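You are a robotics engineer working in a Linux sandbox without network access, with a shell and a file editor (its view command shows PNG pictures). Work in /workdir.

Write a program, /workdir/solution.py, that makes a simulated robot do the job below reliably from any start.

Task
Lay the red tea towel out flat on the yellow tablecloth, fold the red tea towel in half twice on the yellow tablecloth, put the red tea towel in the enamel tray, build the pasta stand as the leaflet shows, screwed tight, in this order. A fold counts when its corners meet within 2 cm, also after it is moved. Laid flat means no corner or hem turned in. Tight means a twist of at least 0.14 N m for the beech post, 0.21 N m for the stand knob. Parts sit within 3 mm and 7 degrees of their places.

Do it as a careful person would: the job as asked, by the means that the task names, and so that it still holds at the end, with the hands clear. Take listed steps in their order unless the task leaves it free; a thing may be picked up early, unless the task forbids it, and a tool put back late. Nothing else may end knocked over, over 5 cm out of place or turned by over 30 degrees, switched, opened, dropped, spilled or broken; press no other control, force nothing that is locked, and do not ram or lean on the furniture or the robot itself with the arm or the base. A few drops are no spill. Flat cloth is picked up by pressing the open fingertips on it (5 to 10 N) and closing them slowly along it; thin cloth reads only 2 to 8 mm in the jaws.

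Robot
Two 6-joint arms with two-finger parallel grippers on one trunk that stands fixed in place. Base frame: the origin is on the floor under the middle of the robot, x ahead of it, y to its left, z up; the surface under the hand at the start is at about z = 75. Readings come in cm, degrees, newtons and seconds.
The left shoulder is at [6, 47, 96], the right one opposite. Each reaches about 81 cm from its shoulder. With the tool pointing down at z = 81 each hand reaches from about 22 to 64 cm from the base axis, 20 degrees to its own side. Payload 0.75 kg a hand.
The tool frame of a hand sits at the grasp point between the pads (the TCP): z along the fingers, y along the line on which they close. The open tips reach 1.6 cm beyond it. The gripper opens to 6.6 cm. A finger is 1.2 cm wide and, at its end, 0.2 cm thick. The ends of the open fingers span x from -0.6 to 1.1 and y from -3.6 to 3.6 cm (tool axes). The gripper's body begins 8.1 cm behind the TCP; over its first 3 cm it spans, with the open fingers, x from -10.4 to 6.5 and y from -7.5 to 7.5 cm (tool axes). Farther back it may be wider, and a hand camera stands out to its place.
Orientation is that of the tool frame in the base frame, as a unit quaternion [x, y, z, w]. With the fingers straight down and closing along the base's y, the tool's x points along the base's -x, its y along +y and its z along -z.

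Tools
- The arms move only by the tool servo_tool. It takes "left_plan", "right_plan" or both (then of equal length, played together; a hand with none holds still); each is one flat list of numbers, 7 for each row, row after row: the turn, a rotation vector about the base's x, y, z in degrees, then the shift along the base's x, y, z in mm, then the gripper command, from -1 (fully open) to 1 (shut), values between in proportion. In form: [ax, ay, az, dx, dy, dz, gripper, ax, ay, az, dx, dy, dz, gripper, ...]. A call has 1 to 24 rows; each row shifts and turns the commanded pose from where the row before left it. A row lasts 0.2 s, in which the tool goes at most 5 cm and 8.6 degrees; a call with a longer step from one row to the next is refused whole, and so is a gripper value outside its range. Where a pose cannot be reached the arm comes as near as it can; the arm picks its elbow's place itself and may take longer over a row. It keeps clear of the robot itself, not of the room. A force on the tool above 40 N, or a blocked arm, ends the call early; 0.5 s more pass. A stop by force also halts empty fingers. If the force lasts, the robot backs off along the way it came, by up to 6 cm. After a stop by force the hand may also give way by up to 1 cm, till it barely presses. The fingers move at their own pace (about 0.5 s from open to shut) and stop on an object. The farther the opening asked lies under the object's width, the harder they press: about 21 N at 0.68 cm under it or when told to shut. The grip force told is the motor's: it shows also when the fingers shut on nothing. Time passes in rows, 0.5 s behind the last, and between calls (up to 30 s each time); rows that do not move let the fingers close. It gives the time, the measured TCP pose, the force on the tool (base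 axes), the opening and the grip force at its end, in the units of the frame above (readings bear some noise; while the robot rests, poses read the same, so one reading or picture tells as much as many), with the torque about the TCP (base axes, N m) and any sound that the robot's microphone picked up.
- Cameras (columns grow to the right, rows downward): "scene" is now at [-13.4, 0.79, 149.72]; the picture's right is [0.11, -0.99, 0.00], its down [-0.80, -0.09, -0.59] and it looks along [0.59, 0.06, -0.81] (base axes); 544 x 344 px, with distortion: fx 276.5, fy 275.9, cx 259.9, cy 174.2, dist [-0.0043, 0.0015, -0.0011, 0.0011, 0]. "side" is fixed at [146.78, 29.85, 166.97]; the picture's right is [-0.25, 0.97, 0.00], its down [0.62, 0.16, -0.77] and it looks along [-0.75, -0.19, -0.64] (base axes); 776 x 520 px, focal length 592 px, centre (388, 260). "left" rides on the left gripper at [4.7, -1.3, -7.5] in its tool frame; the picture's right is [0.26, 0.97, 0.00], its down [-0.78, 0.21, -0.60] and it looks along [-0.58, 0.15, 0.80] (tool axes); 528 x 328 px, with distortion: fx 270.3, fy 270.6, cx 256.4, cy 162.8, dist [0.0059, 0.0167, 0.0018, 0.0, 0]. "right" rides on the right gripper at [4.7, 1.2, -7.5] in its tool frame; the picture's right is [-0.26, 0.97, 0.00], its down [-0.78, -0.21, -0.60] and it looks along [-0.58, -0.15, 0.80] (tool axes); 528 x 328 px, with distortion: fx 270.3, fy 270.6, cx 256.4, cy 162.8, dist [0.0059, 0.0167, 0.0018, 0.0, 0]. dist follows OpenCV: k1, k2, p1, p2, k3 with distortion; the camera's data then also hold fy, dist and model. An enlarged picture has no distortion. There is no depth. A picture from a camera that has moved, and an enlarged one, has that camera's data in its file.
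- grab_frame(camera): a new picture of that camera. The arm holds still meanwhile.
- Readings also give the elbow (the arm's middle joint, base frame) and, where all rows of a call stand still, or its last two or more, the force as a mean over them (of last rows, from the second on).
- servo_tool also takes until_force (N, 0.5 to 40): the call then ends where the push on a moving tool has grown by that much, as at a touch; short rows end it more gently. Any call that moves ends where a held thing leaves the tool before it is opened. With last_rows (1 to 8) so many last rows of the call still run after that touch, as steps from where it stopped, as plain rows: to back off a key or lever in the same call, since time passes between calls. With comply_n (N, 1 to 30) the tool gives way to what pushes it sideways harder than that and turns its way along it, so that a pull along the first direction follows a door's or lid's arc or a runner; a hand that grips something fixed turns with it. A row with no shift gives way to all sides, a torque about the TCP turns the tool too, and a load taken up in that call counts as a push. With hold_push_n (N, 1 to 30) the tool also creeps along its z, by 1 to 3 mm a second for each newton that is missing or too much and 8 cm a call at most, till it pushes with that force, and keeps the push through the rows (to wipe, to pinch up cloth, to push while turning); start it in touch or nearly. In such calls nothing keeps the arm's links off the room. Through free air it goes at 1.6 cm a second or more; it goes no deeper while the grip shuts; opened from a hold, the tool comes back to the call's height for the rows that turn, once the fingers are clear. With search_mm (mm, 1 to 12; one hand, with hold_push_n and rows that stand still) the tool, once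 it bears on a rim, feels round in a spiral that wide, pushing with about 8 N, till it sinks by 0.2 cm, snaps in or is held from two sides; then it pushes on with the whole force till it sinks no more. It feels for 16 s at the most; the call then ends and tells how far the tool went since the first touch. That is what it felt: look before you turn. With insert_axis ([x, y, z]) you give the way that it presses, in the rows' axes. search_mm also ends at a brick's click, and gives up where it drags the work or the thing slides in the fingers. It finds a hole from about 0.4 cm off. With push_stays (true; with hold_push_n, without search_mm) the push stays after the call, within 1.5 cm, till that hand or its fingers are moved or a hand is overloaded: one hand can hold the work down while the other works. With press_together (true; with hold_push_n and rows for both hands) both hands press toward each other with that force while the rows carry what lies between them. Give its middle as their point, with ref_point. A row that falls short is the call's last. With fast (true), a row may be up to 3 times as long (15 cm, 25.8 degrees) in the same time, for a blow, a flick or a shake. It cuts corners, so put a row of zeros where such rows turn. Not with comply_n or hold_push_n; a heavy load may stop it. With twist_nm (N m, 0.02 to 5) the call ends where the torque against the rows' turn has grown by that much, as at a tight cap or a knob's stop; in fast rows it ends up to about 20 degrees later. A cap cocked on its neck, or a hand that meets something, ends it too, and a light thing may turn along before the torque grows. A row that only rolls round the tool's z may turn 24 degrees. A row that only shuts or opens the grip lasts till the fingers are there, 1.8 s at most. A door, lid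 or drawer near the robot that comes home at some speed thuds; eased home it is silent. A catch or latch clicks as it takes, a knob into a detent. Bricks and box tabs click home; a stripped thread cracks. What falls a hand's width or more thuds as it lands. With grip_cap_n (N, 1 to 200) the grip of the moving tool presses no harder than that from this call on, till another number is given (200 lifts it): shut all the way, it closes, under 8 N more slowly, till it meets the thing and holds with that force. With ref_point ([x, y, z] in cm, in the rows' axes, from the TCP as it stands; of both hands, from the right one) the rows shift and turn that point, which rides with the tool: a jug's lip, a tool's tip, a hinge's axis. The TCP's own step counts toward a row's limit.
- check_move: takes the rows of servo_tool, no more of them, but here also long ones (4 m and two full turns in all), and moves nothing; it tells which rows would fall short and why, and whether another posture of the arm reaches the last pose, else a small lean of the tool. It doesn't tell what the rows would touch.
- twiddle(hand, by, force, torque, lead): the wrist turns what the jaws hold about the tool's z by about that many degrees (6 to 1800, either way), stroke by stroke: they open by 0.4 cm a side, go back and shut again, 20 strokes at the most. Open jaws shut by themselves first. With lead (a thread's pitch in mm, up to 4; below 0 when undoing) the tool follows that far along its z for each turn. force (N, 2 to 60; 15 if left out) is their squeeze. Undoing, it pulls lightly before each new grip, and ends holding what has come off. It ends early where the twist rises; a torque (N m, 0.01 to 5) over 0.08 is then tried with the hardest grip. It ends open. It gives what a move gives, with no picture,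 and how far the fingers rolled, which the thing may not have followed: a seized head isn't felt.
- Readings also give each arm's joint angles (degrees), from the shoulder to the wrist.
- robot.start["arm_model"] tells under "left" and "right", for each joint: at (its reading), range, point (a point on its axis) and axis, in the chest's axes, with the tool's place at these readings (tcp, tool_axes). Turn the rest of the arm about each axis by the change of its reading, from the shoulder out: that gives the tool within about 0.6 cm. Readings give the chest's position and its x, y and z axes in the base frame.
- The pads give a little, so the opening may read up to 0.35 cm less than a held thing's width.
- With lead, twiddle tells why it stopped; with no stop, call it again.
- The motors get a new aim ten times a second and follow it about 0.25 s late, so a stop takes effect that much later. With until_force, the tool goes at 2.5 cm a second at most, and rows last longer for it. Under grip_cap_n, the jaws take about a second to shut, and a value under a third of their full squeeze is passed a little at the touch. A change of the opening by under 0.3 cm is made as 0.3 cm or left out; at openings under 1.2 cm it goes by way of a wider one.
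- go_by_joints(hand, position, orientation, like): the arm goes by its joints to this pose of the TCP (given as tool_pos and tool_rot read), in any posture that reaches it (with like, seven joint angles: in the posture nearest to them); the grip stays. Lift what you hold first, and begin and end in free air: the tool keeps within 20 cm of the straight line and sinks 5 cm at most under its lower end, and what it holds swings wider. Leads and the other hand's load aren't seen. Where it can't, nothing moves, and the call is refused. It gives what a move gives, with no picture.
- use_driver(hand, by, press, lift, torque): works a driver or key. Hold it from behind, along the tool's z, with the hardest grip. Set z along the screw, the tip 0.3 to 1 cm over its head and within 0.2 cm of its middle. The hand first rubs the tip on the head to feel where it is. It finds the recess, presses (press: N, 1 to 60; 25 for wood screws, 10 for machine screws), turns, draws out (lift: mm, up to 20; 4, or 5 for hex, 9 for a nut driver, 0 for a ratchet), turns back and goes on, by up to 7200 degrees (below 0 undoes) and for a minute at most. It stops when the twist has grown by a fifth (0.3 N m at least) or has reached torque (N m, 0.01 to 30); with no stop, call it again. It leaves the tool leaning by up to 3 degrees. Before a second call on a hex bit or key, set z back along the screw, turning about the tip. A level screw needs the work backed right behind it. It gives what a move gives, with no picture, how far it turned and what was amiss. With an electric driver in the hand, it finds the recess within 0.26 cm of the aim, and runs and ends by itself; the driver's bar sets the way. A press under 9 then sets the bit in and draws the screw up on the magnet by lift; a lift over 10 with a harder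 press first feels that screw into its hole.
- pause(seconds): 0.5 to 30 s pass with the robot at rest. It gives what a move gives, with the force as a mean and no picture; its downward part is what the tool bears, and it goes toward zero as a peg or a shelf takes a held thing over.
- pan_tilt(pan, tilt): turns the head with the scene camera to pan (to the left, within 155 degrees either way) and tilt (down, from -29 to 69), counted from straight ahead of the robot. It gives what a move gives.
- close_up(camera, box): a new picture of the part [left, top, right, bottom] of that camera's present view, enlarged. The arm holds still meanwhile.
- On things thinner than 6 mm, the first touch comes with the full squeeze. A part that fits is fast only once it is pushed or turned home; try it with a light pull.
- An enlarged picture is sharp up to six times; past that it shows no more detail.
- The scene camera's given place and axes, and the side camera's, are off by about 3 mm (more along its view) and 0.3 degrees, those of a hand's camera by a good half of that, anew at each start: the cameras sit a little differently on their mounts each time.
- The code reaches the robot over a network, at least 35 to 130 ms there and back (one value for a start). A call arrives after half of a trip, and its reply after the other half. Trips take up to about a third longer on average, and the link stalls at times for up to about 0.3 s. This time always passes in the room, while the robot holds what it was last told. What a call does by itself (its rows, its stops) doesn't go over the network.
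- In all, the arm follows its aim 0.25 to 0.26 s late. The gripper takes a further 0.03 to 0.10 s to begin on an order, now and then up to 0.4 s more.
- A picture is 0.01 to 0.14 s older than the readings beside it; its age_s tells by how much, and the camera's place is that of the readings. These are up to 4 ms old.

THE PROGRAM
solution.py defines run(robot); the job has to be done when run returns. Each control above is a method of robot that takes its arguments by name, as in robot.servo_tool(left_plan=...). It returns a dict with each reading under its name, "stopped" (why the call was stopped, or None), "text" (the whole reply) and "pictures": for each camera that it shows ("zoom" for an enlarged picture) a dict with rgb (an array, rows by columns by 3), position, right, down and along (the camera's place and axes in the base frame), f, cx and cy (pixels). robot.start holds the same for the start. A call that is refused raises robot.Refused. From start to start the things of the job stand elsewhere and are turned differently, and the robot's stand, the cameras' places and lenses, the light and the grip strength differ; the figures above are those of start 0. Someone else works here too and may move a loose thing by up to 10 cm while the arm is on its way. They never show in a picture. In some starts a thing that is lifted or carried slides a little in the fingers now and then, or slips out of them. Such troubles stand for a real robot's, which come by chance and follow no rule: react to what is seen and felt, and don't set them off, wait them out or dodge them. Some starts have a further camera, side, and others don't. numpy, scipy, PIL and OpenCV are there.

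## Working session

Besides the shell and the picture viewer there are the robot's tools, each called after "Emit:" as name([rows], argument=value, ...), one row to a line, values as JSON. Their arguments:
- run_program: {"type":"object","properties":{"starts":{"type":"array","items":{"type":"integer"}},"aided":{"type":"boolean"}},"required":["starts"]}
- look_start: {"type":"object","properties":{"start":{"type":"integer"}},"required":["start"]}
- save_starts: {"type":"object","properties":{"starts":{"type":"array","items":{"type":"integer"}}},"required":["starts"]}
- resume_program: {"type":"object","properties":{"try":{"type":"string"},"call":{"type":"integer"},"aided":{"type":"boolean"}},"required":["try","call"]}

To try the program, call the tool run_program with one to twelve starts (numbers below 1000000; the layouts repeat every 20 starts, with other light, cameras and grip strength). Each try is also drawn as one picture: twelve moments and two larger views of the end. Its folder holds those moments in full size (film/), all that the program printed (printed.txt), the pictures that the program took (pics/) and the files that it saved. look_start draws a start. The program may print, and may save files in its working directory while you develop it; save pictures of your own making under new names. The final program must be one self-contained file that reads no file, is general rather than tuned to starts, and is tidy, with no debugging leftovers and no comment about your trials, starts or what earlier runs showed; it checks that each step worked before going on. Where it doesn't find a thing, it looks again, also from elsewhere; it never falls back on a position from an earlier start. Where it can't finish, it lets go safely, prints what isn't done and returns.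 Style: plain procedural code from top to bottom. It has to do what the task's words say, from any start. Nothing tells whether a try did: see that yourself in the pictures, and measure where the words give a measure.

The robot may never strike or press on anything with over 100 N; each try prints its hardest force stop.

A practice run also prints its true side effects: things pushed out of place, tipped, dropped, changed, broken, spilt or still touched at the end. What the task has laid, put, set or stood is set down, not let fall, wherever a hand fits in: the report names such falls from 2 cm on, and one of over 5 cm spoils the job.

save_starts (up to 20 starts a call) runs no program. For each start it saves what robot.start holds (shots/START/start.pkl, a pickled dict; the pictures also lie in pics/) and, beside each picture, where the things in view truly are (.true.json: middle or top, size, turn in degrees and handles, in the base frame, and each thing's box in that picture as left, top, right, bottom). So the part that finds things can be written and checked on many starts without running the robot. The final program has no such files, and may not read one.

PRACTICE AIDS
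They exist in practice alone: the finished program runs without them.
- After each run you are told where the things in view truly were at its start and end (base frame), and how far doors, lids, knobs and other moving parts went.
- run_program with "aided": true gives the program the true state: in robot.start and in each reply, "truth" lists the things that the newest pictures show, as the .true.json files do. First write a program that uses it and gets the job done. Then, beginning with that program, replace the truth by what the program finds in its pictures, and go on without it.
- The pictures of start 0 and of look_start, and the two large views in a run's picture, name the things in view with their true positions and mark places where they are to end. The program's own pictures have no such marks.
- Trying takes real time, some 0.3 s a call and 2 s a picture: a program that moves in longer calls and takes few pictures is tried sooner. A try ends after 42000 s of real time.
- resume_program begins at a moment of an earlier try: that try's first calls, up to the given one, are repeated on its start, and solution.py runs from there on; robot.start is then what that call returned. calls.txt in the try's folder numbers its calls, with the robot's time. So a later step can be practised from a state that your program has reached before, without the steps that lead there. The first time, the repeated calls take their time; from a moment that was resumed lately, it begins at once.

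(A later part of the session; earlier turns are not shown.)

```bash
cd /workdir && cat src/core.py && cat src/cloth.py
```

```text
import cv2
import numpy as np
from scipy import fft
from scipy.optimize import least_squares
from scipy.spatial import ConvexHull
from scipy.spatial.transform import Rotation

# Lengths are in cm and angles in degrees, in the base frame as the scene camera sees it.
HANDS = ("left", "right")
JOINTS = [0, 1, 3, 4, 5, 6]
UP = np.array([0.0, 0.0, 1.0])
ORIGIN = np.zeros(3)
LEVEL = np.eye(3)
TABLE = 75.0
OPEN = 6.6
TIP = 1.6
REACH = 59.5  # from the shoulder to the wrist
PLAY = np.array([0.13, 1.05, 0.36, 0.1, 0.14, 0.12])  # how far each joint trails its aim by friction
SAG = np.array([0, 1.0, 0, 0, 0, 0])  # how far each joint hangs under its aim
STIFFNESS = np.array([3.0, 10.0, 10.0, 0.7, 2.0, 0.7])  # of the joints, in N cm per square degree

S = {}  # what is known of the robot and the things


class Failed(Exception):
    """A step could not be done."""


def need(done, what):
    if not done:
        raise Failed(what)


def attempt(step, *args, tries=3):
    """Does a step, and begins it again if it fails."""
    for _ in range(tries - 1):
        try:
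            return step(*args)
        except Failed as problem:
            print(f"Trying again: {problem}.")
            log('AGAIN', problem)
    return step(*args)


# ---------------------------------------------------------------- geometry

def vec(*a):
    return np.array(a, float)


def unit(v):
    v = np.asarray(v, float)
    return v / (np.linalg.norm(v, axis=-1, keepdims=True) + 1e-12)


def norm(v):
    return float(np.linalg.norm(v))


def rot(v):
    """Rotation matrix of a rotation vector."""
    return cv2.Rodrigues(np.radians(np.asarray(v, float)))[0]


def rotvec(R):
    return Rotation.from_matrix(R).as_rotvec(degrees=True)


def turn_onto(a, b):
    """The smallest rotation that takes the direction a to b."""
    normal = np.cross(unit(a), unit(b))
    return rot(unit(normal) * angle(a, b))


def angle(a, b):
    return float(np.degrees(np.arccos(np.clip(unit(a) @ unit(b), -1, 1))))


def heading(yaw):
    return vec(np.cos(np.radians(yaw)), np.sin(np.radians(yaw)), 0)


def bearing(v):
    return float(np.degrees(np.arctan2(v[1], v[0])))


def wrap(a, period=360):
    return (a + period / 2) % period - period / 2


def at_height(p, z):
    return vec(p[0], p[1], z)


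def apart(a, b):
    """Level distance."""
    return float(np.hypot(a[0] - b[0], a[1] - b[1]))


def tool(yaw, lean=0.0):
    """Fingers down, the hand camera looking toward yaw, the fingers leaning that way by lean."""
    return rot(yaw * UP) @ rot((0, -lean, 0)) @ np.diag([-1.0, 1.0, -1.0])


# ---------------------------------------------------------------- arm model

def forward(hand, q):
    """Tool position, tool axes and Jacobian at the joint angles q, as the motors tell them."""
    m = S["model"][hand]
    R, t = LEVEL, ORIGIN
    axes, points = [], []
    for a, c, d in zip(m["axis"], m["point"], q - m["at"]):
        axes.append(R @ a)
        points.append(R @ c + t)
        turn = rot(a * d)
        R, t = R @ turn, t + R @ (c - turn @ c)
    p, axes = R @ m["tcp"] + t, np.array(axes)
    return p, R @ m["axes"], np.vstack([np.radians(np.cross(axes, p - np.array(points))).T, axes.T])


def actual(hand, q, errors=None):
    """The same for the real arm: errors holds its joint offsets, its base's shift and tilt, and its sag."""
    e = S["errors"][hand] if errors is None else errors
    upper, fore, wrist = np.sin(np.radians([q[1] + 11, q[1] + q[2], q[1] + q[2] + q[4]]))
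    p, R, J = forward(hand, q + e[:6] + vec(0, e[11] * (upper + fore - 1.4) / 2, e[12] * (fore - 1), 0, e[13] * wrist, 0))
    tilt = rot((e[9], e[10], 0))
    return tilt @ (p - shoulder(hand)) + shoulder(hand) + e[6:9], tilt @ R, J


def shoulder(hand):
    return S["model"][hand]["point"][1]


def inverse(hand, p, R, q, model=actual, stiff=0.3):
    """Joint angles near q for a tool pose, and whether they reach it."""
    low, high = S["model"][hand]["range"].T
    weight = vec(1, 1, 1, stiff, stiff, stiff)
    q = np.array(q, float)
    for _ in range(40):
        p0, R0, J = model(hand, q)
        e = np.r_[p - p0, rotvec(R @ R0.T)] * weight
        if norm(e) < 0.002:
            break
        J = J * weight[:, None]
        step = np.linalg.solve(J.T @ J + 1e-4 * np.eye(6), J.T @ e)
        q = np.clip(q + step * min(1, 20 / (abs(step).max() + 1e-9)), low + 3, high - 3)
    return q, norm(e) < 0.05


def posture(hand, p, R):
    """Joint angles with the elbow up and the wrist bent down for a tool pose, or None."""
    m = S["model"][hand]
    way = bearing(p - 20 * R[:, 2] - shoulder(hand))
    base = m["at"][0] + wrap(way - bearing(m["point"][4] - shoulder(hand))) * np.sign(m["axis"][0][2])
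    seeds = [vec(base, 25, 70, 0, 70, roll) for roll in range(-150, 151, 30)]
    q, reached = inverse(hand, p, R, min(seeds, key=lambda s: norm(rotvec(forward(hand, s)[1] @ R.T))))
    return q if reached and q[2] > 18 and q[4] > 12 and abs(q[3]) < 110 else None


def setup(robot):
    start = robot.start
    S.clear()
    S.update(robot=robot, model={}, errors={}, mount={}, lens={}, q={}, slack={}, grip={}, opening={}, force={}, sights={}, held={},
             built=[], filled=[], strays=set())
    origin, axes = vec(*start["chest position"]), np.array(start["chest axes"], float).T
    for hand in HANDS:
        m = start["arm_model"][hand]
        S["model"][hand] = dict(
            at=vec(*m["at"])[JOINTS], range=np.array(m["range"])[JOINTS],
            point=np.array(m["point"])[JOINTS] @ axes.T + origin, axis=unit(np.array(m["axis"])[JOINTS] @ axes.T),
            tcp=axes @ m["tcp"] + origin, axes=Rotation.from_matrix(axes @ np.array(m["tool_axes"]).T).as_matrix())
        S["errors"][hand], S["slack"][hand], S["sights"][hand] = np.zeros(14), np.zeros(6), []
        S["grip"][hand] = start[hand + "_opening"]
    note(start)
    S["aim"] = {hand: forward(hand, S["q"][hand])[1] for hand in HANDS}


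def note(reply):
    """Keeps the readings of a reply; the joint angles are sharpened by the finer tool readings."""
    for hand in HANDS:
        if hand + "_tool_pos" in reply:
            q = vec(*reply[hand + "_joint angles"])[JOINTS]
            p, R, J = forward(hand, q)
            e = np.r_[reply[hand + "_tool_pos"] - p, rotvec(Rotation.from_quat(reply[hand + "_tool_rot"]).as_matrix() @ R.T)]
            weight = vec(5, 5, 5, 1, 1, 1)
            J = J * weight[:, None]
            S["q"][hand] = q + np.linalg.solve(J.T @ J + np.eye(6), J.T @ (e * weight))
            S["opening"][hand] = reply[hand + "_opening"]
            S["force"][hand] = vec(*reply.get(hand + "_mean force", reply[hand + "_contact_force"]))
            S["reply"] = reply
    return reply


def track(reply, args):
    """Follows how the tools are told to stand; a stop sets the aim of both arms to where they are."""
    for hand in HANDS:
        for turn in np.reshape(args.get(hand + "_plan", []), (-1, 7))[:, :3]:
            S["aim"][hand] = rot(turn) @ S["aim"][hand]
        if reply.get("stopped"):
            S["aim"][hand], S["slack"][hand] = forward(hand, S["q"][hand])[1], np.zeros(6)
    return reply


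def call(name, **args):
    return track(note(getattr(S["robot"], name)(**args)), args)


def pose(hand):
    return actual(hand, S["q"][hand])[:2]


# ---------------------------------------------------------------- moving

def row(a, b, opening, share=1.0):
    """A row of servo_tool that goes that share of the way from the aim a to the aim b."""
    turn, shift = rotvec(b[1] @ a[1].T), 10 * (b[0] - a[0])
    return [float(v) for v in (*turn * share, *shift * share, np.clip(1 - 2 * opening / OPEN, -1, 1))]


def still(openings):
    """Rows in which only the fingers move."""
    return sum((row((ORIGIN, LEVEL), (ORIGIN, LEVEL), opening) for opening in openings), [])


def follow(ways, openings=None, rest=1, free=True, **options):
    """Takes the arms along ways, {hand: [joint angles, ...]}, in step, leading each joint by its friction.

    With free false, what an arm falls short of its way is remembered as the push that it keeps up.
    """
    S["grip"].update(openings or {})
    targets, runs, plans, size = {}, {}, {hand: [] for hand in ways}, 3 if options.get("fast") else 1
    for hand, way in ways.items():
        q, slack, run = S["q"][hand], S["slack"][hand], np.zeros(6)
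        targets[hand] = [q + slack]
        for k, step in enumerate(way):
            slack = np.clip(np.clip(slack, -PLAY, PLAY) + PLAY * (step - q) / 0.03, -PLAY, PLAY)
            targets[hand] += [q + slack] * (k == 0) + [step + slack]
            q, run = step, run * (run * (step - q) >= 0) + step - q
        runs[hand] = run
    aims = {hand: [forward(hand, q) for q in qs] for hand, qs in targets.items()}
    if all(abs(qs[1] - qs[0]).max() < 0.5 for qs in targets.values()):
        aims = {hand: poses[:1] + poses[2:] for hand, poses in aims.items()}
    for k in range(1, min(map(len, aims.values()))):
        whole = [row(poses[k - 1], poses[k], 0) for poses in aims.values()]
        n = int(max(max(norm(r[:3]) / 8.4, norm(r[3:6]) / 49) for r in whole) / size) + 1
        for hand, poses in aims.items():
            plans[hand] += row(poses[k - 1], poses[k], S["grip"][hand], 1 / n) * n
    plans = {hand + "_plan": rows + still([S["grip"][hand]] * rest) for hand, rows in plans.items()}
    for first in range(0, min(map(len, plans.values())), 24 * 7):
        reply = call("servo_tool", **{name: rows[first:first + 24 * 7] for name, rows in plans.items()}, **options)
        if reply["stopped"]:
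            break
    for hand, run in runs.items():
        slack = targets[hand][-1] - S["q"][hand]
        followed = (abs(run) > 0.7) | ((S["q"][hand] - ways[hand][-1] + run) * np.sign(run) > 0.1) & (abs(run) > 0.03)
        if not reply["stopped"]:
            S["slack"][hand] = np.where(followed, PLAY * np.sign(run), np.clip(slack, -PLAY, PLAY)) if free else slack
    return reply


def lines(paths, step=3.0):
    """Joint angles along straight lines from where the tools are through their poses, {hand: [(p, R), ...]}, in step."""
    paths = {hand: [pose(hand), *poses] for hand, poses in paths.items()}
    ways = {hand: [S["q"][hand]] for hand in paths}
    for leg in range(1, min(map(len, paths.values()))):
        legs = {hand: (*path[leg - 1], path[leg][0] - path[leg - 1][0], rotvec(path[leg][1] @ path[leg - 1][1].T)) for hand, path in paths.items()}
        n = int(max(max(norm(by) / step, norm(turn) / min(max(7.5, 1.6 * step), 4 * step)) for _, _, by, turn in legs.values())) + 1
        for hand, (p, R, by, turn) in legs.items():
            for k in range(1, n + 1):
                q, reached = inverse(hand, p + by * k / n, rot(turn * k / n) @ R, ways[hand][-1])
                if not reached and norm(actual(hand, q)[0] - p - by * k / n) > 0.7:
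                    raise Failed(f"the {hand} arm does not reach {np.round(p + by).tolist()}")
                ways[hand].append(q)
    return {hand: way[1:] for hand, way in ways.items()}


def carry(paths, step=2.5, least=0.08, **options):
    """Takes what the hands hold along their paths, and tells whether they still hold it."""
    ways = lines(paths, step)
    for _ in range(4):
        stopped = follow(ways, **options)["stopped"]
        if not stopped or min(S["opening"][hand] for hand in ways) < least:
            break
        done = int(np.argmin(sum(np.linalg.norm(np.array(way) - S["q"][hand], axis=1) for hand, way in ways.items())))
        ways = {hand: way[min(done + 1, len(way) - 1):] for hand, way in ways.items()}
    return min(S["opening"][hand] for hand in ways) >= least


def straight(hand, poses, step=3.0):
    return lines({hand: poses}, step)[hand]


def move(hand, p, R=None, step=3.0, opening=None, **options):
    R = pose(hand)[1] if R is None else R
    return follow({hand: straight(hand, [(np.array(p, float), R)], step)}, None if opening is None else {hand: opening}, **options)


def shift(hand, by, **options):
    return move(hand, pose(hand)[0] + by, **options)


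def drawn_in(hand, p, R):
    """The point p, drawn level toward the shoulder as far as it takes to reach it."""
    arm = p - 20 * R[:, 2] - shoulder(hand)
    room = np.sqrt(REACH ** 2 - arm[2] ** 2)
    return p - at_height(arm, 0) * max(0, 1 - room / apart(arm, ORIGIN))


def column(hand, q, height, step):
    """Joint angles that take the tool straight up from where it is at q to height."""
    p, R, _ = actual(hand, q)
    way = [q]
    for z in np.linspace(p[2], height, int(max(height - p[2], 0) / step + 0.9) + 1)[1:]:
        way.append(inverse(hand, drawn_in(hand, at_height(p, z), R), R, way[-1])[0])
    return way


def route(hand, p, R, height, step):
    """Joint angles that take the tool up to height, across by the joints, and down to the pose."""
    goal = posture(hand, np.array(p, float), R)
    if goal is None:
        raise Failed(f"the {hand} arm does not reach {np.round(p).tolist()}")
    way, down = column(hand, S["q"][hand], height, step), column(hand, goal, height, step)[::-1]
    q0, a, b = way[-1], actual(hand, way[-1])[0], actual(hand, down[0])[0]
    n = int(max(1.2 * norm(b - a) / step, abs(down[0] - q0).max() / (2 * step))) + 1
    for k in range(1, n + 1):
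        q = q0 + (down[0] - q0) * k / n
        here, axes, _ = actual(hand, q)
        way.append(inverse(hand, at_height(here, max(here[2], a[2] + (b[2] - a[2]) * k / n)), axes, q)[0])
    return way[1:] + down[1:]


def together(ways, openings=None, **options):
    """Follows ways of unequal length."""
    n = max(map(len, ways.values()))
    return follow({hand: way + way[-1:] * (n - len(way)) for hand, way in ways.items()}, openings, **options)


def travel(goals, height=0.0, step=4.5, opening=None, **options):
    """Takes the tools through free air, at height or above, to their poses, {hand: (p, R)}."""
    openings = None if opening is None else dict.fromkeys(goals, opening)
    reply = together({hand: route(hand, p, R, height, step) for hand, (p, R) in goals.items()}, openings, **options)
    need(not reply["stopped"], "an arm was stopped on its way")


def rise(hands, height, step=4.0, **options):
    return together({hand: column(hand, S["q"][hand], height, step) for hand in hands}, **options)


def settle(hand, p, R, within=0.06, point=ORIGIN, tries=6, along=ORIGIN):
    """Brings the tool, and most exactly its point (tool axes), to the pose against the joints' friction; errors along matter less."""
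    scale = LEVEL - 0.75 * np.outer(along, along)
    for _ in range(tries):
        here, axes, J = actual(hand, S["q"][hand])
        off, turned = p + R @ point - here - axes @ point, rotvec(R @ axes.T)
        if norm(scale @ off) < within and norm(turned) < 0.6 + 3 * within:
            return True
        if norm(off) > 0.8 or norm(turned) > 2:
            move(hand, p, R, step=0.8)
            continue
        J = np.vstack([scale @ (J[:3] + np.radians(np.cross(J[3:].T, axes @ point)).T), 0.06 * J[3:]])
        wanted, best = np.r_[scale @ off, 0.06 * turned], None
        for choice in range(1, 64):
            used = np.array([choice >> j & 1 for j in range(6)], bool)
            step = np.zeros(6)
            step[used] = np.linalg.lstsq(J[:, used], wanted, rcond=None)[0]
            doubt = 0.04 + np.maximum(0.14 - abs(step), 0) + 0.08 * abs(np.sign(step) * PLAY - S["slack"][hand])
            cost = norm(J @ step - wanted) ** 2 + norm(doubt * used * np.linalg.norm(J, axis=0)) ** 2
            if best is None or cost < best[0]:
                best = cost, step
        follow({hand: [S["q"][hand] + best[1]]})
    return False


def reach(goals, within=0.4, step=3.0, **options):
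    """Moves straight to the poses, {hand: (p, R)}, and moves on if the soft joints leave a tool short of its pose."""
    for _ in range(3):
        reply = follow(lines({hand: [goal] for hand, goal in goals.items()}, step), **options)
        goals = {hand: goal for hand, goal in goals.items() if norm(pose(hand)[0] - goal[0]) > within}
        if reply["stopped"] or not goals:
            break
    return reply


def pushed(hand, way):
    """Notes that the joints are loaded by a push of the tool along way."""
    torque = actual(hand, S["q"][hand])[2][:3].T @ unit(way)
    S["slack"][hand] = PLAY * np.clip(torque / 0.1, -1, 1)


def bias(hand, push):
    """Takes the lead out of the joints and sets their aims so that the tool pushes with that force where it is."""
    q = S["q"][hand]
    aim = q + actual(hand, q)[2][:3].T @ push / STIFFNESS
    rows = row(forward(hand, q + S["slack"][hand]), forward(hand, aim), S["grip"][hand])
    if not call("servo_tool", **{hand + "_plan": rows})["stopped"]:
        S["slack"][hand] = aim - S["q"][hand]


def grip(hand, opening, **options):
    """Moves only the fingers, and returns the opening that they reach."""
    S["grip"][hand] = opening
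    call("servo_tool", **{hand + "_plan": still([opening] * 2)}, **options)
    return S["opening"][hand]


# ---------------------------------------------------------------- seeing the towel

AREA, CELL = ((16, 80), (-2, 76)), 0.2
TOWEL = (37.7, 27.7)
TRAY, RIM = (24.6, 19.1), 2.9


def disc(radius):
    n = 2 * int(round(radius / CELL)) + 1
    return cv2.getStructuringElement(cv2.MORPH_ELLIPSE, (n, n))


def cells(points):
    """Rows and columns in a map of the area."""
    return (np.asarray(points)[..., :2] - vec(AREA[0][0], AREA[1][0])) / CELL


def places(cells, z=TABLE):
    xy = np.asarray(cells) * CELL + vec(AREA[0][0], AREA[1][0])
    return np.concatenate([xy, np.full_like(xy[..., :1], z)], -1)


def largest(mask):
    """The outline of the largest patch of a map, as rows and columns."""
    outlines = cv2.findContours(mask.astype(np.uint8), cv2.RETR_EXTERNAL, cv2.CHAIN_APPROX_NONE)[0]
    return max(outlines, key=cv2.contourArea)[:, 0, ::-1] if outlines else np.zeros((0, 2), int)


def filled(outline, like):
    return cv2.fillPoly(np.zeros(like.shape[:2], np.uint8), [np.round(outline[:, ::-1]).astype(np.int32)], 1) > 0


def tints(rgb, shown):
    """How much redder, bluer and lighter than the tablecloth each place is."""
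    r, g, b = np.log(cv2.GaussianBlur(rgb.astype(np.float32) + 6, (0, 0), 0.7)).transpose(2, 0, 1)
    yellow = shown & (r - g < 0.35) & (g - b > 0.2) & (r > 4.7)
    return [c - np.median(c[yellow if yellow.any() else shown]) for c in (r - g, b - g, r)]


def table_map(pic, z=TABLE + 0.2):
    """Maps of where the picture shows the towel and the bare tablecloth."""
    rgb, _, shown = top_view(pic, z, CELL, AREA)
    redder, bluer, lighter = tints(rgb, shown)
    red = shown & (redder > 0.3) & (bluer > 0.12) & (lighter > -1.1)
    checks = largest(cv2.morphologyEx(red.astype(np.uint8), cv2.MORPH_CLOSE, disc(1.3)))
    towel = np.zeros_like(red)
    if len(checks) > 40:
        core = filled(checks, red)
        near = cv2.dilate(core.astype(np.uint8), disc(1.0)) > 0
        usual = np.median(bluer[core])
        pale = (bluer > 0.55 * usual) & (bluer < usual + 0.09) & (lighter > -0.33)
        towel = filled(largest(cv2.morphologyEx((core | near & pale).astype(np.uint8), cv2.MORPH_OPEN, disc(0.2))), red)
    bare = shown & (abs(redder) < 0.2) & (bluer < 0.13 + 0.25 * np.minimum(lighter, 0))
    return dict(towel=towel, bare=bare, shown=shown, rgb=rgb, tints=(redder, bluer, lighter))


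def four_corners(outline):
    """The four points of an outline that span the most of it, counter-clockwise from above."""
    hull = outline[ConvexHull(outline).vertices].astype(float)
    gap = hull[None] - hull[:, None]
    side = gap[:, :, None, 0] * gap[:, None, :, 1] - gap[:, :, None, 1] * gap[:, None, :, 0]
    a, c = np.unravel_index(np.argmax(side.max(2) - side.min(2)), side.shape[:2])
    return hull[[a, side[a, c].argmin(), c, side[a, c].argmax()]]


def corner_at(outline, guess, a, b):
    """The corner near guess whose edges leave it along a and b, and how much of its tip is missing; or None."""
    near = outline[np.linalg.norm(outline - guess, axis=1) < 10]
    if len(near) < 30:
        return None
    tip, sides = near[np.argmin(near @ (a + b))], []
    for along, inward in ((a, b), (b, a)):
        far, off = (outline - tip) @ along, (outline - tip) @ inward
        on = (far > 3) & (far < 8) & (abs(off) < 3)
        if on.sum() < 12:
            return None
        slope, first = np.polyfit(far[on], off[on], 1)
        sides.append((tip + first * inward, along + slope * inward))
    (p, u), (q, v) = sides
    corner = p + u * np.linalg.lstsq(np.c_[u, -v], q - p, rcond=None)[0][0]
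    return corner, np.linalg.norm(near - corner, axis=1).min()


def sharp_corners(outline, corners):
    """The corners of a four-sided outline more exactly, and the most that is missing of their tips."""
    found = [corner_at(outline, corners[k], unit(corners[k - 1] - corners[k]), unit(corners[k - 3] - corners[k])) or (corners[k], 9.0) for k in range(4)]
    return np.array([p if cut < 2 else corner for (p, cut), corner in zip(found, corners)]), max(cut for _, cut in found)


def free_area(m):
    """Where the table begins along x, and where the board with the stand's parts ends along y."""
    _, bluer, lighter = m["tints"]
    seen = m["shown"] & ~(cv2.dilate(m["towel"].astype(np.uint8), disc(1.0)) > 0)
    found = []
    for axis, tint, box in ((0, lighter, ((17, 8), (30, 60))), (1, lighter / 3 - bluer, ((30, -1), (56, 20)))):
        (top, left), (bottom, right) = cells(box).astype(int)
        steps = np.ma.masked_array(cv2.Sobel(cv2.GaussianBlur(tint, (0, 0), 1.5), -1, axis, 1 - axis), ~seen)[top:bottom, left:right]
        found.append(box[0][axis] + CELL * np.argmax(steps.filled(0).mean(1 - axis)) + 0.3)
    return found


def tray_in(pic):
    """The middle of the tray and the way its length points, from its blue rim; or None."""
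    m = table_map(pic, TABLE + RIM)
    redder, bluer, lighter = m["tints"]
    white = (m["shown"] & (bluer > 0.2) & (redder < 0.02) & (lighter > -0.45) & ~m["towel"]).astype(np.uint8)
    outline = largest(cv2.morphologyEx(white, cv2.MORPH_OPEN, disc(1.5)))
    if len(outline) < 200:
        return None
    dish = filled(outline[ConvexHull(outline).vertices], white)
    blue = np.clip(bluer - redder - np.median((bluer - redder)[dish]), 0, 0.2)
    box = cv2.boxPoints(cv2.minAreaRect(outline.astype(np.float32)))
    way = bearing(max(box[1] - box[0], box[2] - box[1], key=norm))
    best = at_height(places(box.mean(0)), TABLE), wrap(way, 180)
    for step in (0.5, 0.15):
        line = np.arange(-6, 7) * step
        tries = [(best[0] + vec(x, y, 0), best[1] + 2 * a) for x in line for y in line for a in line[::2]]
        scores = sample(cv2.GaussianBlur(blue, (0, 0), 0.8 * step / CELL), cells([border(*t, TRAY, 2) for t in tries])[..., ::-1]).mean(1)
        best = tries[np.argmax(scores)]
    return best if scores.max() > 0.03 else None


def rectangle(middle, yaw, size):
    """Corners counter-clockwise from the near right one."""
    return middle + np.array([a * size[0] * heading(yaw) + b * size[1] * heading(yaw + 90) for a, b in ((-1, -1), (1, -1), (1, 1), (-1, 1))]) / 2


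def border(middle, yaw, size, gap=0.0):
    """Points along the sides of a rectangle, but not within gap of its corners."""
    corners = rectangle(middle, yaw, size)
    ends = [(a + gap * unit(b - a), b - gap * unit(b - a)) for a, b in zip(corners, np.roll(corners, -1, 0))]
    return np.vstack([np.linspace(a, b, 14) for a, b in ends])


def stripes(pic, edge, way, length):
    """The towel's pattern in five bands, at each mm of that length from the line between two points on."""
    start = at_height(edge[0], TABLE + 0.2) + np.outer(np.linspace(0.06, 0.94, 100), edge[1] - edge[0])
    grid = start + np.arange(0, length, 0.1)[:, None, None] * way
    r, g, _ = np.log(sample(pic["rgb"].astype(np.float32) + 6, project(pic, grid))).reshape(len(grid), 5, -1, 3).mean(2).T
    return g - r


def place_in(pattern, piece, guess):
    """Where, near guess, a piece of the pattern begins at the right and at the left side."""
    found = {}
    for band, beside in ((2, None), (1, 2), (0, 1), (3, 2), (4, 3)):
        match = cv2.matchTemplate(pattern[band].copy(), piece[band].copy(), cv2.TM_CCOEFF_NORMED).ravel()
        found[band] = 0.1 * np.argmax(match - 0.1 * (0.1 * np.arange(len(match)) - found.get(beside, guess)) ** 2)
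    log('bands', vec(*[found[k] for k in range(5)]), 'guess', guess)
    return vec(found[0], found[4])
```

```bash
cd /workdir && cat src/x.py src/dev.py src/e26.py src/e25.py && cat mk.sh lg.sh build.py
```

```text
OFF = vec(0.4, 0.25, 0)
def tc():
    t = truth('tea towel'); c = np.array(t['own_corners'])[[1, 2, 3, 0]] + OFF
    return c
def tw(name, seen=None, side=False):
    if side: sv(name)
    try:
        t = truth('tea towel'); c = tc()
        log(name, *[' '.join(f'{v:.1f}' for v in p) + ' |' for p in c], 'open', t['lies_open'], 'top', t['top_z'], '' if seen is None else 'seen ' + ' '.join('-' if p is None else '(%.1f %.1f)' % tuple((p[0] if isinstance(p, tuple) else p)[:2]) for p in seen))
    except Exception as e: log(name, 'no truth', seen)
def errs(name, pairs=((0, 1), (3, 2), (0, 3), (1, 2), (0, 2), (1, 3))):
    t = tc(); log('   ERR', name, *[f"{a}{b}:{np.linalg.norm(t[a] - t[b]):.1f}({(t[a] - t[b])[0]:.1f},{(t[a] - t[b])[1]:.1f})" for a, b in pairs])
def sv(name):
    if not S.get('noside'):
        try: dump(f"pic_{S['calls']+1:04d}_{name}_s", call('close_up', camera='side', box=[330, 130, 690, 371])['pictures']['zoom']['rgb'])
        except Exception as e: log(e)
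def hs(name=''):
    log('   ', name, *[f"{h} {tips(h).round(1)} t{np.degrees(pose(h)[1][2, 1]):.2f} o{S['opening'][h]} F{S['force'][h].round(1)}" for h in S.get('hs', HANDS)])
def fresh(robot):
    old = pickle.loads(zlib.decompress(base64.b64decode(STATE)))
    setup(robot); mount_cameras(robot.start)
    for k in ('errors', 'mount', 'parts'): S[k] = old[k]
    follow(lines({'left': [(shoulder('left') + vec(27, 12, 3), tool(20))], 'right': [(shoulder('right') + vec(22, 33, 3), tool(50))]}, 4.5)); point_head(8, 50)
def again(robot, calls):
    # resume at any call: calibration from the stored state, readings from robot.start
    resume(robot); note(robot.start); S['calls'] = calls
    for h in HANDS:
        S['slack'][h] = np.zeros(6); S['grip'][h] = 0 if S['opening'][h] < 1.5 else S['opening'][h]
def tp(name):
    if name == 'rod':
        h = truth('hub'); rods = [o for o in S['truth'] if 'rod' in o['name'] and o['centre'][2] > 80]
        return h and log('   rods', *[f"{bearing(vec(*o['centre']) - h['centre']):.0f}:{ROD + FACE - apart(o['centre'], h['centre']):.2f}/{o['tilt']}" for o in rods])
    for o in S['truth']:
        if name in o['name']: log('   true', o['name'], np.array(o['centre']) + OFF, {k: v for k, v in o.items() if k not in ('name', 'centre', 'size', 'box')})
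def sz(name, p, r=15):
    try:
        c = prepared(call('grab_frame', camera='side')['pictures']['side']) if 'side' not in S['lens'] else S['lens']['side']
        S['lens']['side'] = c; u = project(c, p); w = max(r * c['f'] / norm(p - c['eye']), 44)
        dump(f"pic_{S['calls']+1:04d}_{name}_s", call('close_up', camera='side', box=[int(u[0] - 1.49 * w), int(u[1] - w), int(u[0] + 1.49 * w), int(u[1] + w)])['pictures']['zoom']['rgb'])
    except Exception as e: log(e)
def text(r): log('   |', ' '.join(l for l in r['text'].split('\n') if not any(k in l for k in ('_tool_', 'elbow', 'joint', 'chest', 'head pan', 'time_s', 'right_')))[:600])


import pickle, base64, zlib, traceback, time
np.set_printoptions(precision=2, suppress=True, linewidth=200)
T0 = time.time()
def log(*a):
    with open('log.txt', 'a') as f:
        print(f"[{S.get('reply', {}).get('time_s', 0):.0f}#{S.get('calls', 0)} {time.time()-T0:.0f}]", *[round(x, 2) if isinstance(x, float) else x for x in a], file=f)
def lean_copy(x):
    if isinstance(x, dict):
        return {k: lean_copy(v) for k, v in x.items() if k not in ('robot', 'pictures', 'truth') and not isinstance(k, tuple) and not (k == 'rgb' and 'eye' in x)}
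    if isinstance(x, list): return [lean_copy(v) for v in x]
    return x
def checkpoint(name):
    pickle.dump(lean_copy(S), open(f'cp_{name}.pkl', 'wb')); log('checkpoint', name)
def dump(name, x):
    pickle.dump(x, open(name + '.pkl', 'wb'))
def call(name, **args):
    r = track(note(getattr(S["robot"], name)(**args)), args)
    S['calls'] = S.get('calls', 0) + 1
    if 'truth' in r: S['truth'] = r['truth']
    if r.get('stopped'): log('  stopped:', name, str(r['stopped'])[:150])
    return r
def truth(name=None):
    t = S['truth']; t = t['things'] if isinstance(t, dict) else t
    return t if name is None else next((o for o in t if name in o['name']), None)
def resume(robot):
    if not STATE: return False
    S.clear(); S.update(pickle.loads(zlib.decompress(base64.b64decode(STATE)))); S['robot'] = robot
    S.setdefault('held', {}); S.setdefault('built', []); S.setdefault('filled', []); S.setdefault('strays', set()); S.setdefault('aim', {h: forward(h, S['q'][h] + S['slack'][h])[1] for h in HANDS})
    return True
def keep(name, pic):
    dump(f"pic_{S['calls']:04d}_{name}", {k: v for k, v in pic.items() if not isinstance(k, tuple)})
    return pic
_look = look
def look(camera, *a, **k):
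    return keep(camera, _look(camera, *a, **k))
_follow = follow
def follow(ways, *a, **k):
    before = {h: (S['q'][h].copy(), S['slack'][h].copy()) for h in ways}
    r = _follow(ways, *a, **k)
    with open('moves.pkl', 'ab') as f:
        pickle.dump((S['calls'], before, {h: np.array(w) for h, w in ways.items()}, {h: (S['q'][h], S['slack'][h], S['force'][h], r[h + '_moment']) for h in ways}, k), f)
    return r
def text2(r):
    for l in r['text'].split('\n'):
        if any(k in l.lower() for k in ('sound', 'click', 'crack', 'thud', 'heard')): log('   |', l[:200])
def begin(robot, hands=HANDS):
    if resume(robot): return
    setup(robot); mount_cameras(robot.start); survey()
    log({k: v[0] for k, v in S['parts'].items()})
    for hand in hands:
        r = calibrate(hand, VIEWS[hand]); log(hand, len(r) // 6, S['errors'][hand], float(np.sqrt((r ** 2).mean())))
        park(hand)
    checkpoint('cal')

def run(robot):
    again(robot, 114)
    fold(see_towel()['corners'], TOWEL[1], 2, S['patterns'][1])
    see_towel(); errs('fold2'); checkpoint('fold2'); sz('fold2', vec(32, 24, 75), 13)

def run(robot):
    again(robot, 86)
    tray = S['tray']; make_room(); S['tray'] = tray
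    turn_round(see_towel()['corners'])
    sz('turned', vec(48, 26, 75), 20)
    t = bring_near(); errs('turned', ((0, 1), (3, 2))); sz('near', vec(42, 24, 75), 20); checkpoint('turned')
    fold(t['corners'], TOWEL[1], 2, S['patterns'][1])
    see_towel(); errs('fold2'); checkpoint('fold2'); sz('fold2', vec(32, 24, 75), 13)
#!/bin/sh
# mk.sh EXP [cp]: x.py + exp
cat src/x.py src/$1.py > src/_e.py && python3 build.py _e ${2:-runs/011_start0/cp_cal.pkl}
#!/bin/sh
r=${3:-$(ls -d runs/* | tail -1)}; date +%H:%M; echo $r; sed -e 's/  */ /g' -e "s/'foot_top_z'/z/" -e "s/'yaw': //" -e "s/'tilt': /t/" -e 's/true [a-z]* /T/' -e 's/stopped: servo_tool stopped in/STOP/' -e 's/; the commanded.*//' -e 's/\[ /[/g' -e 's/ \]/]/g' -e 's/^\[\([0-9]*\)#\([0-9]*\) [0-9]*\]/\1#\2/' $r/log.txt | grep -v "${1:-zzzz}" | cut -c1-${2:-170}; grep -A12 Traceback $r/printed.txt | tail -5
import sys,zlib,base64,pickle
# build.py exp [checkpoint.pkl]
parts=['core','vision','parts','cloth','towel','stand','main']
import os
s=''.join(open(f'src/{p}.py').read() for p in parts if os.path.exists(f'src/{p}.py'))
if len(sys.argv)>1:
    st=''
    if len(sys.argv)>2:
        raw=open(sys.argv[2],'rb').read();st=base64.b64encode(zlib.compress(raw)).decode();print('call',pickle.loads(raw)['calls'])
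    s+=open('src/dev.py').read()+f'STATE={st!r}\n'+open(f'src/{sys.argv[1]}.py').read()
open('solution.py','w').write(s);compile(s,'solution.py','exec')
```

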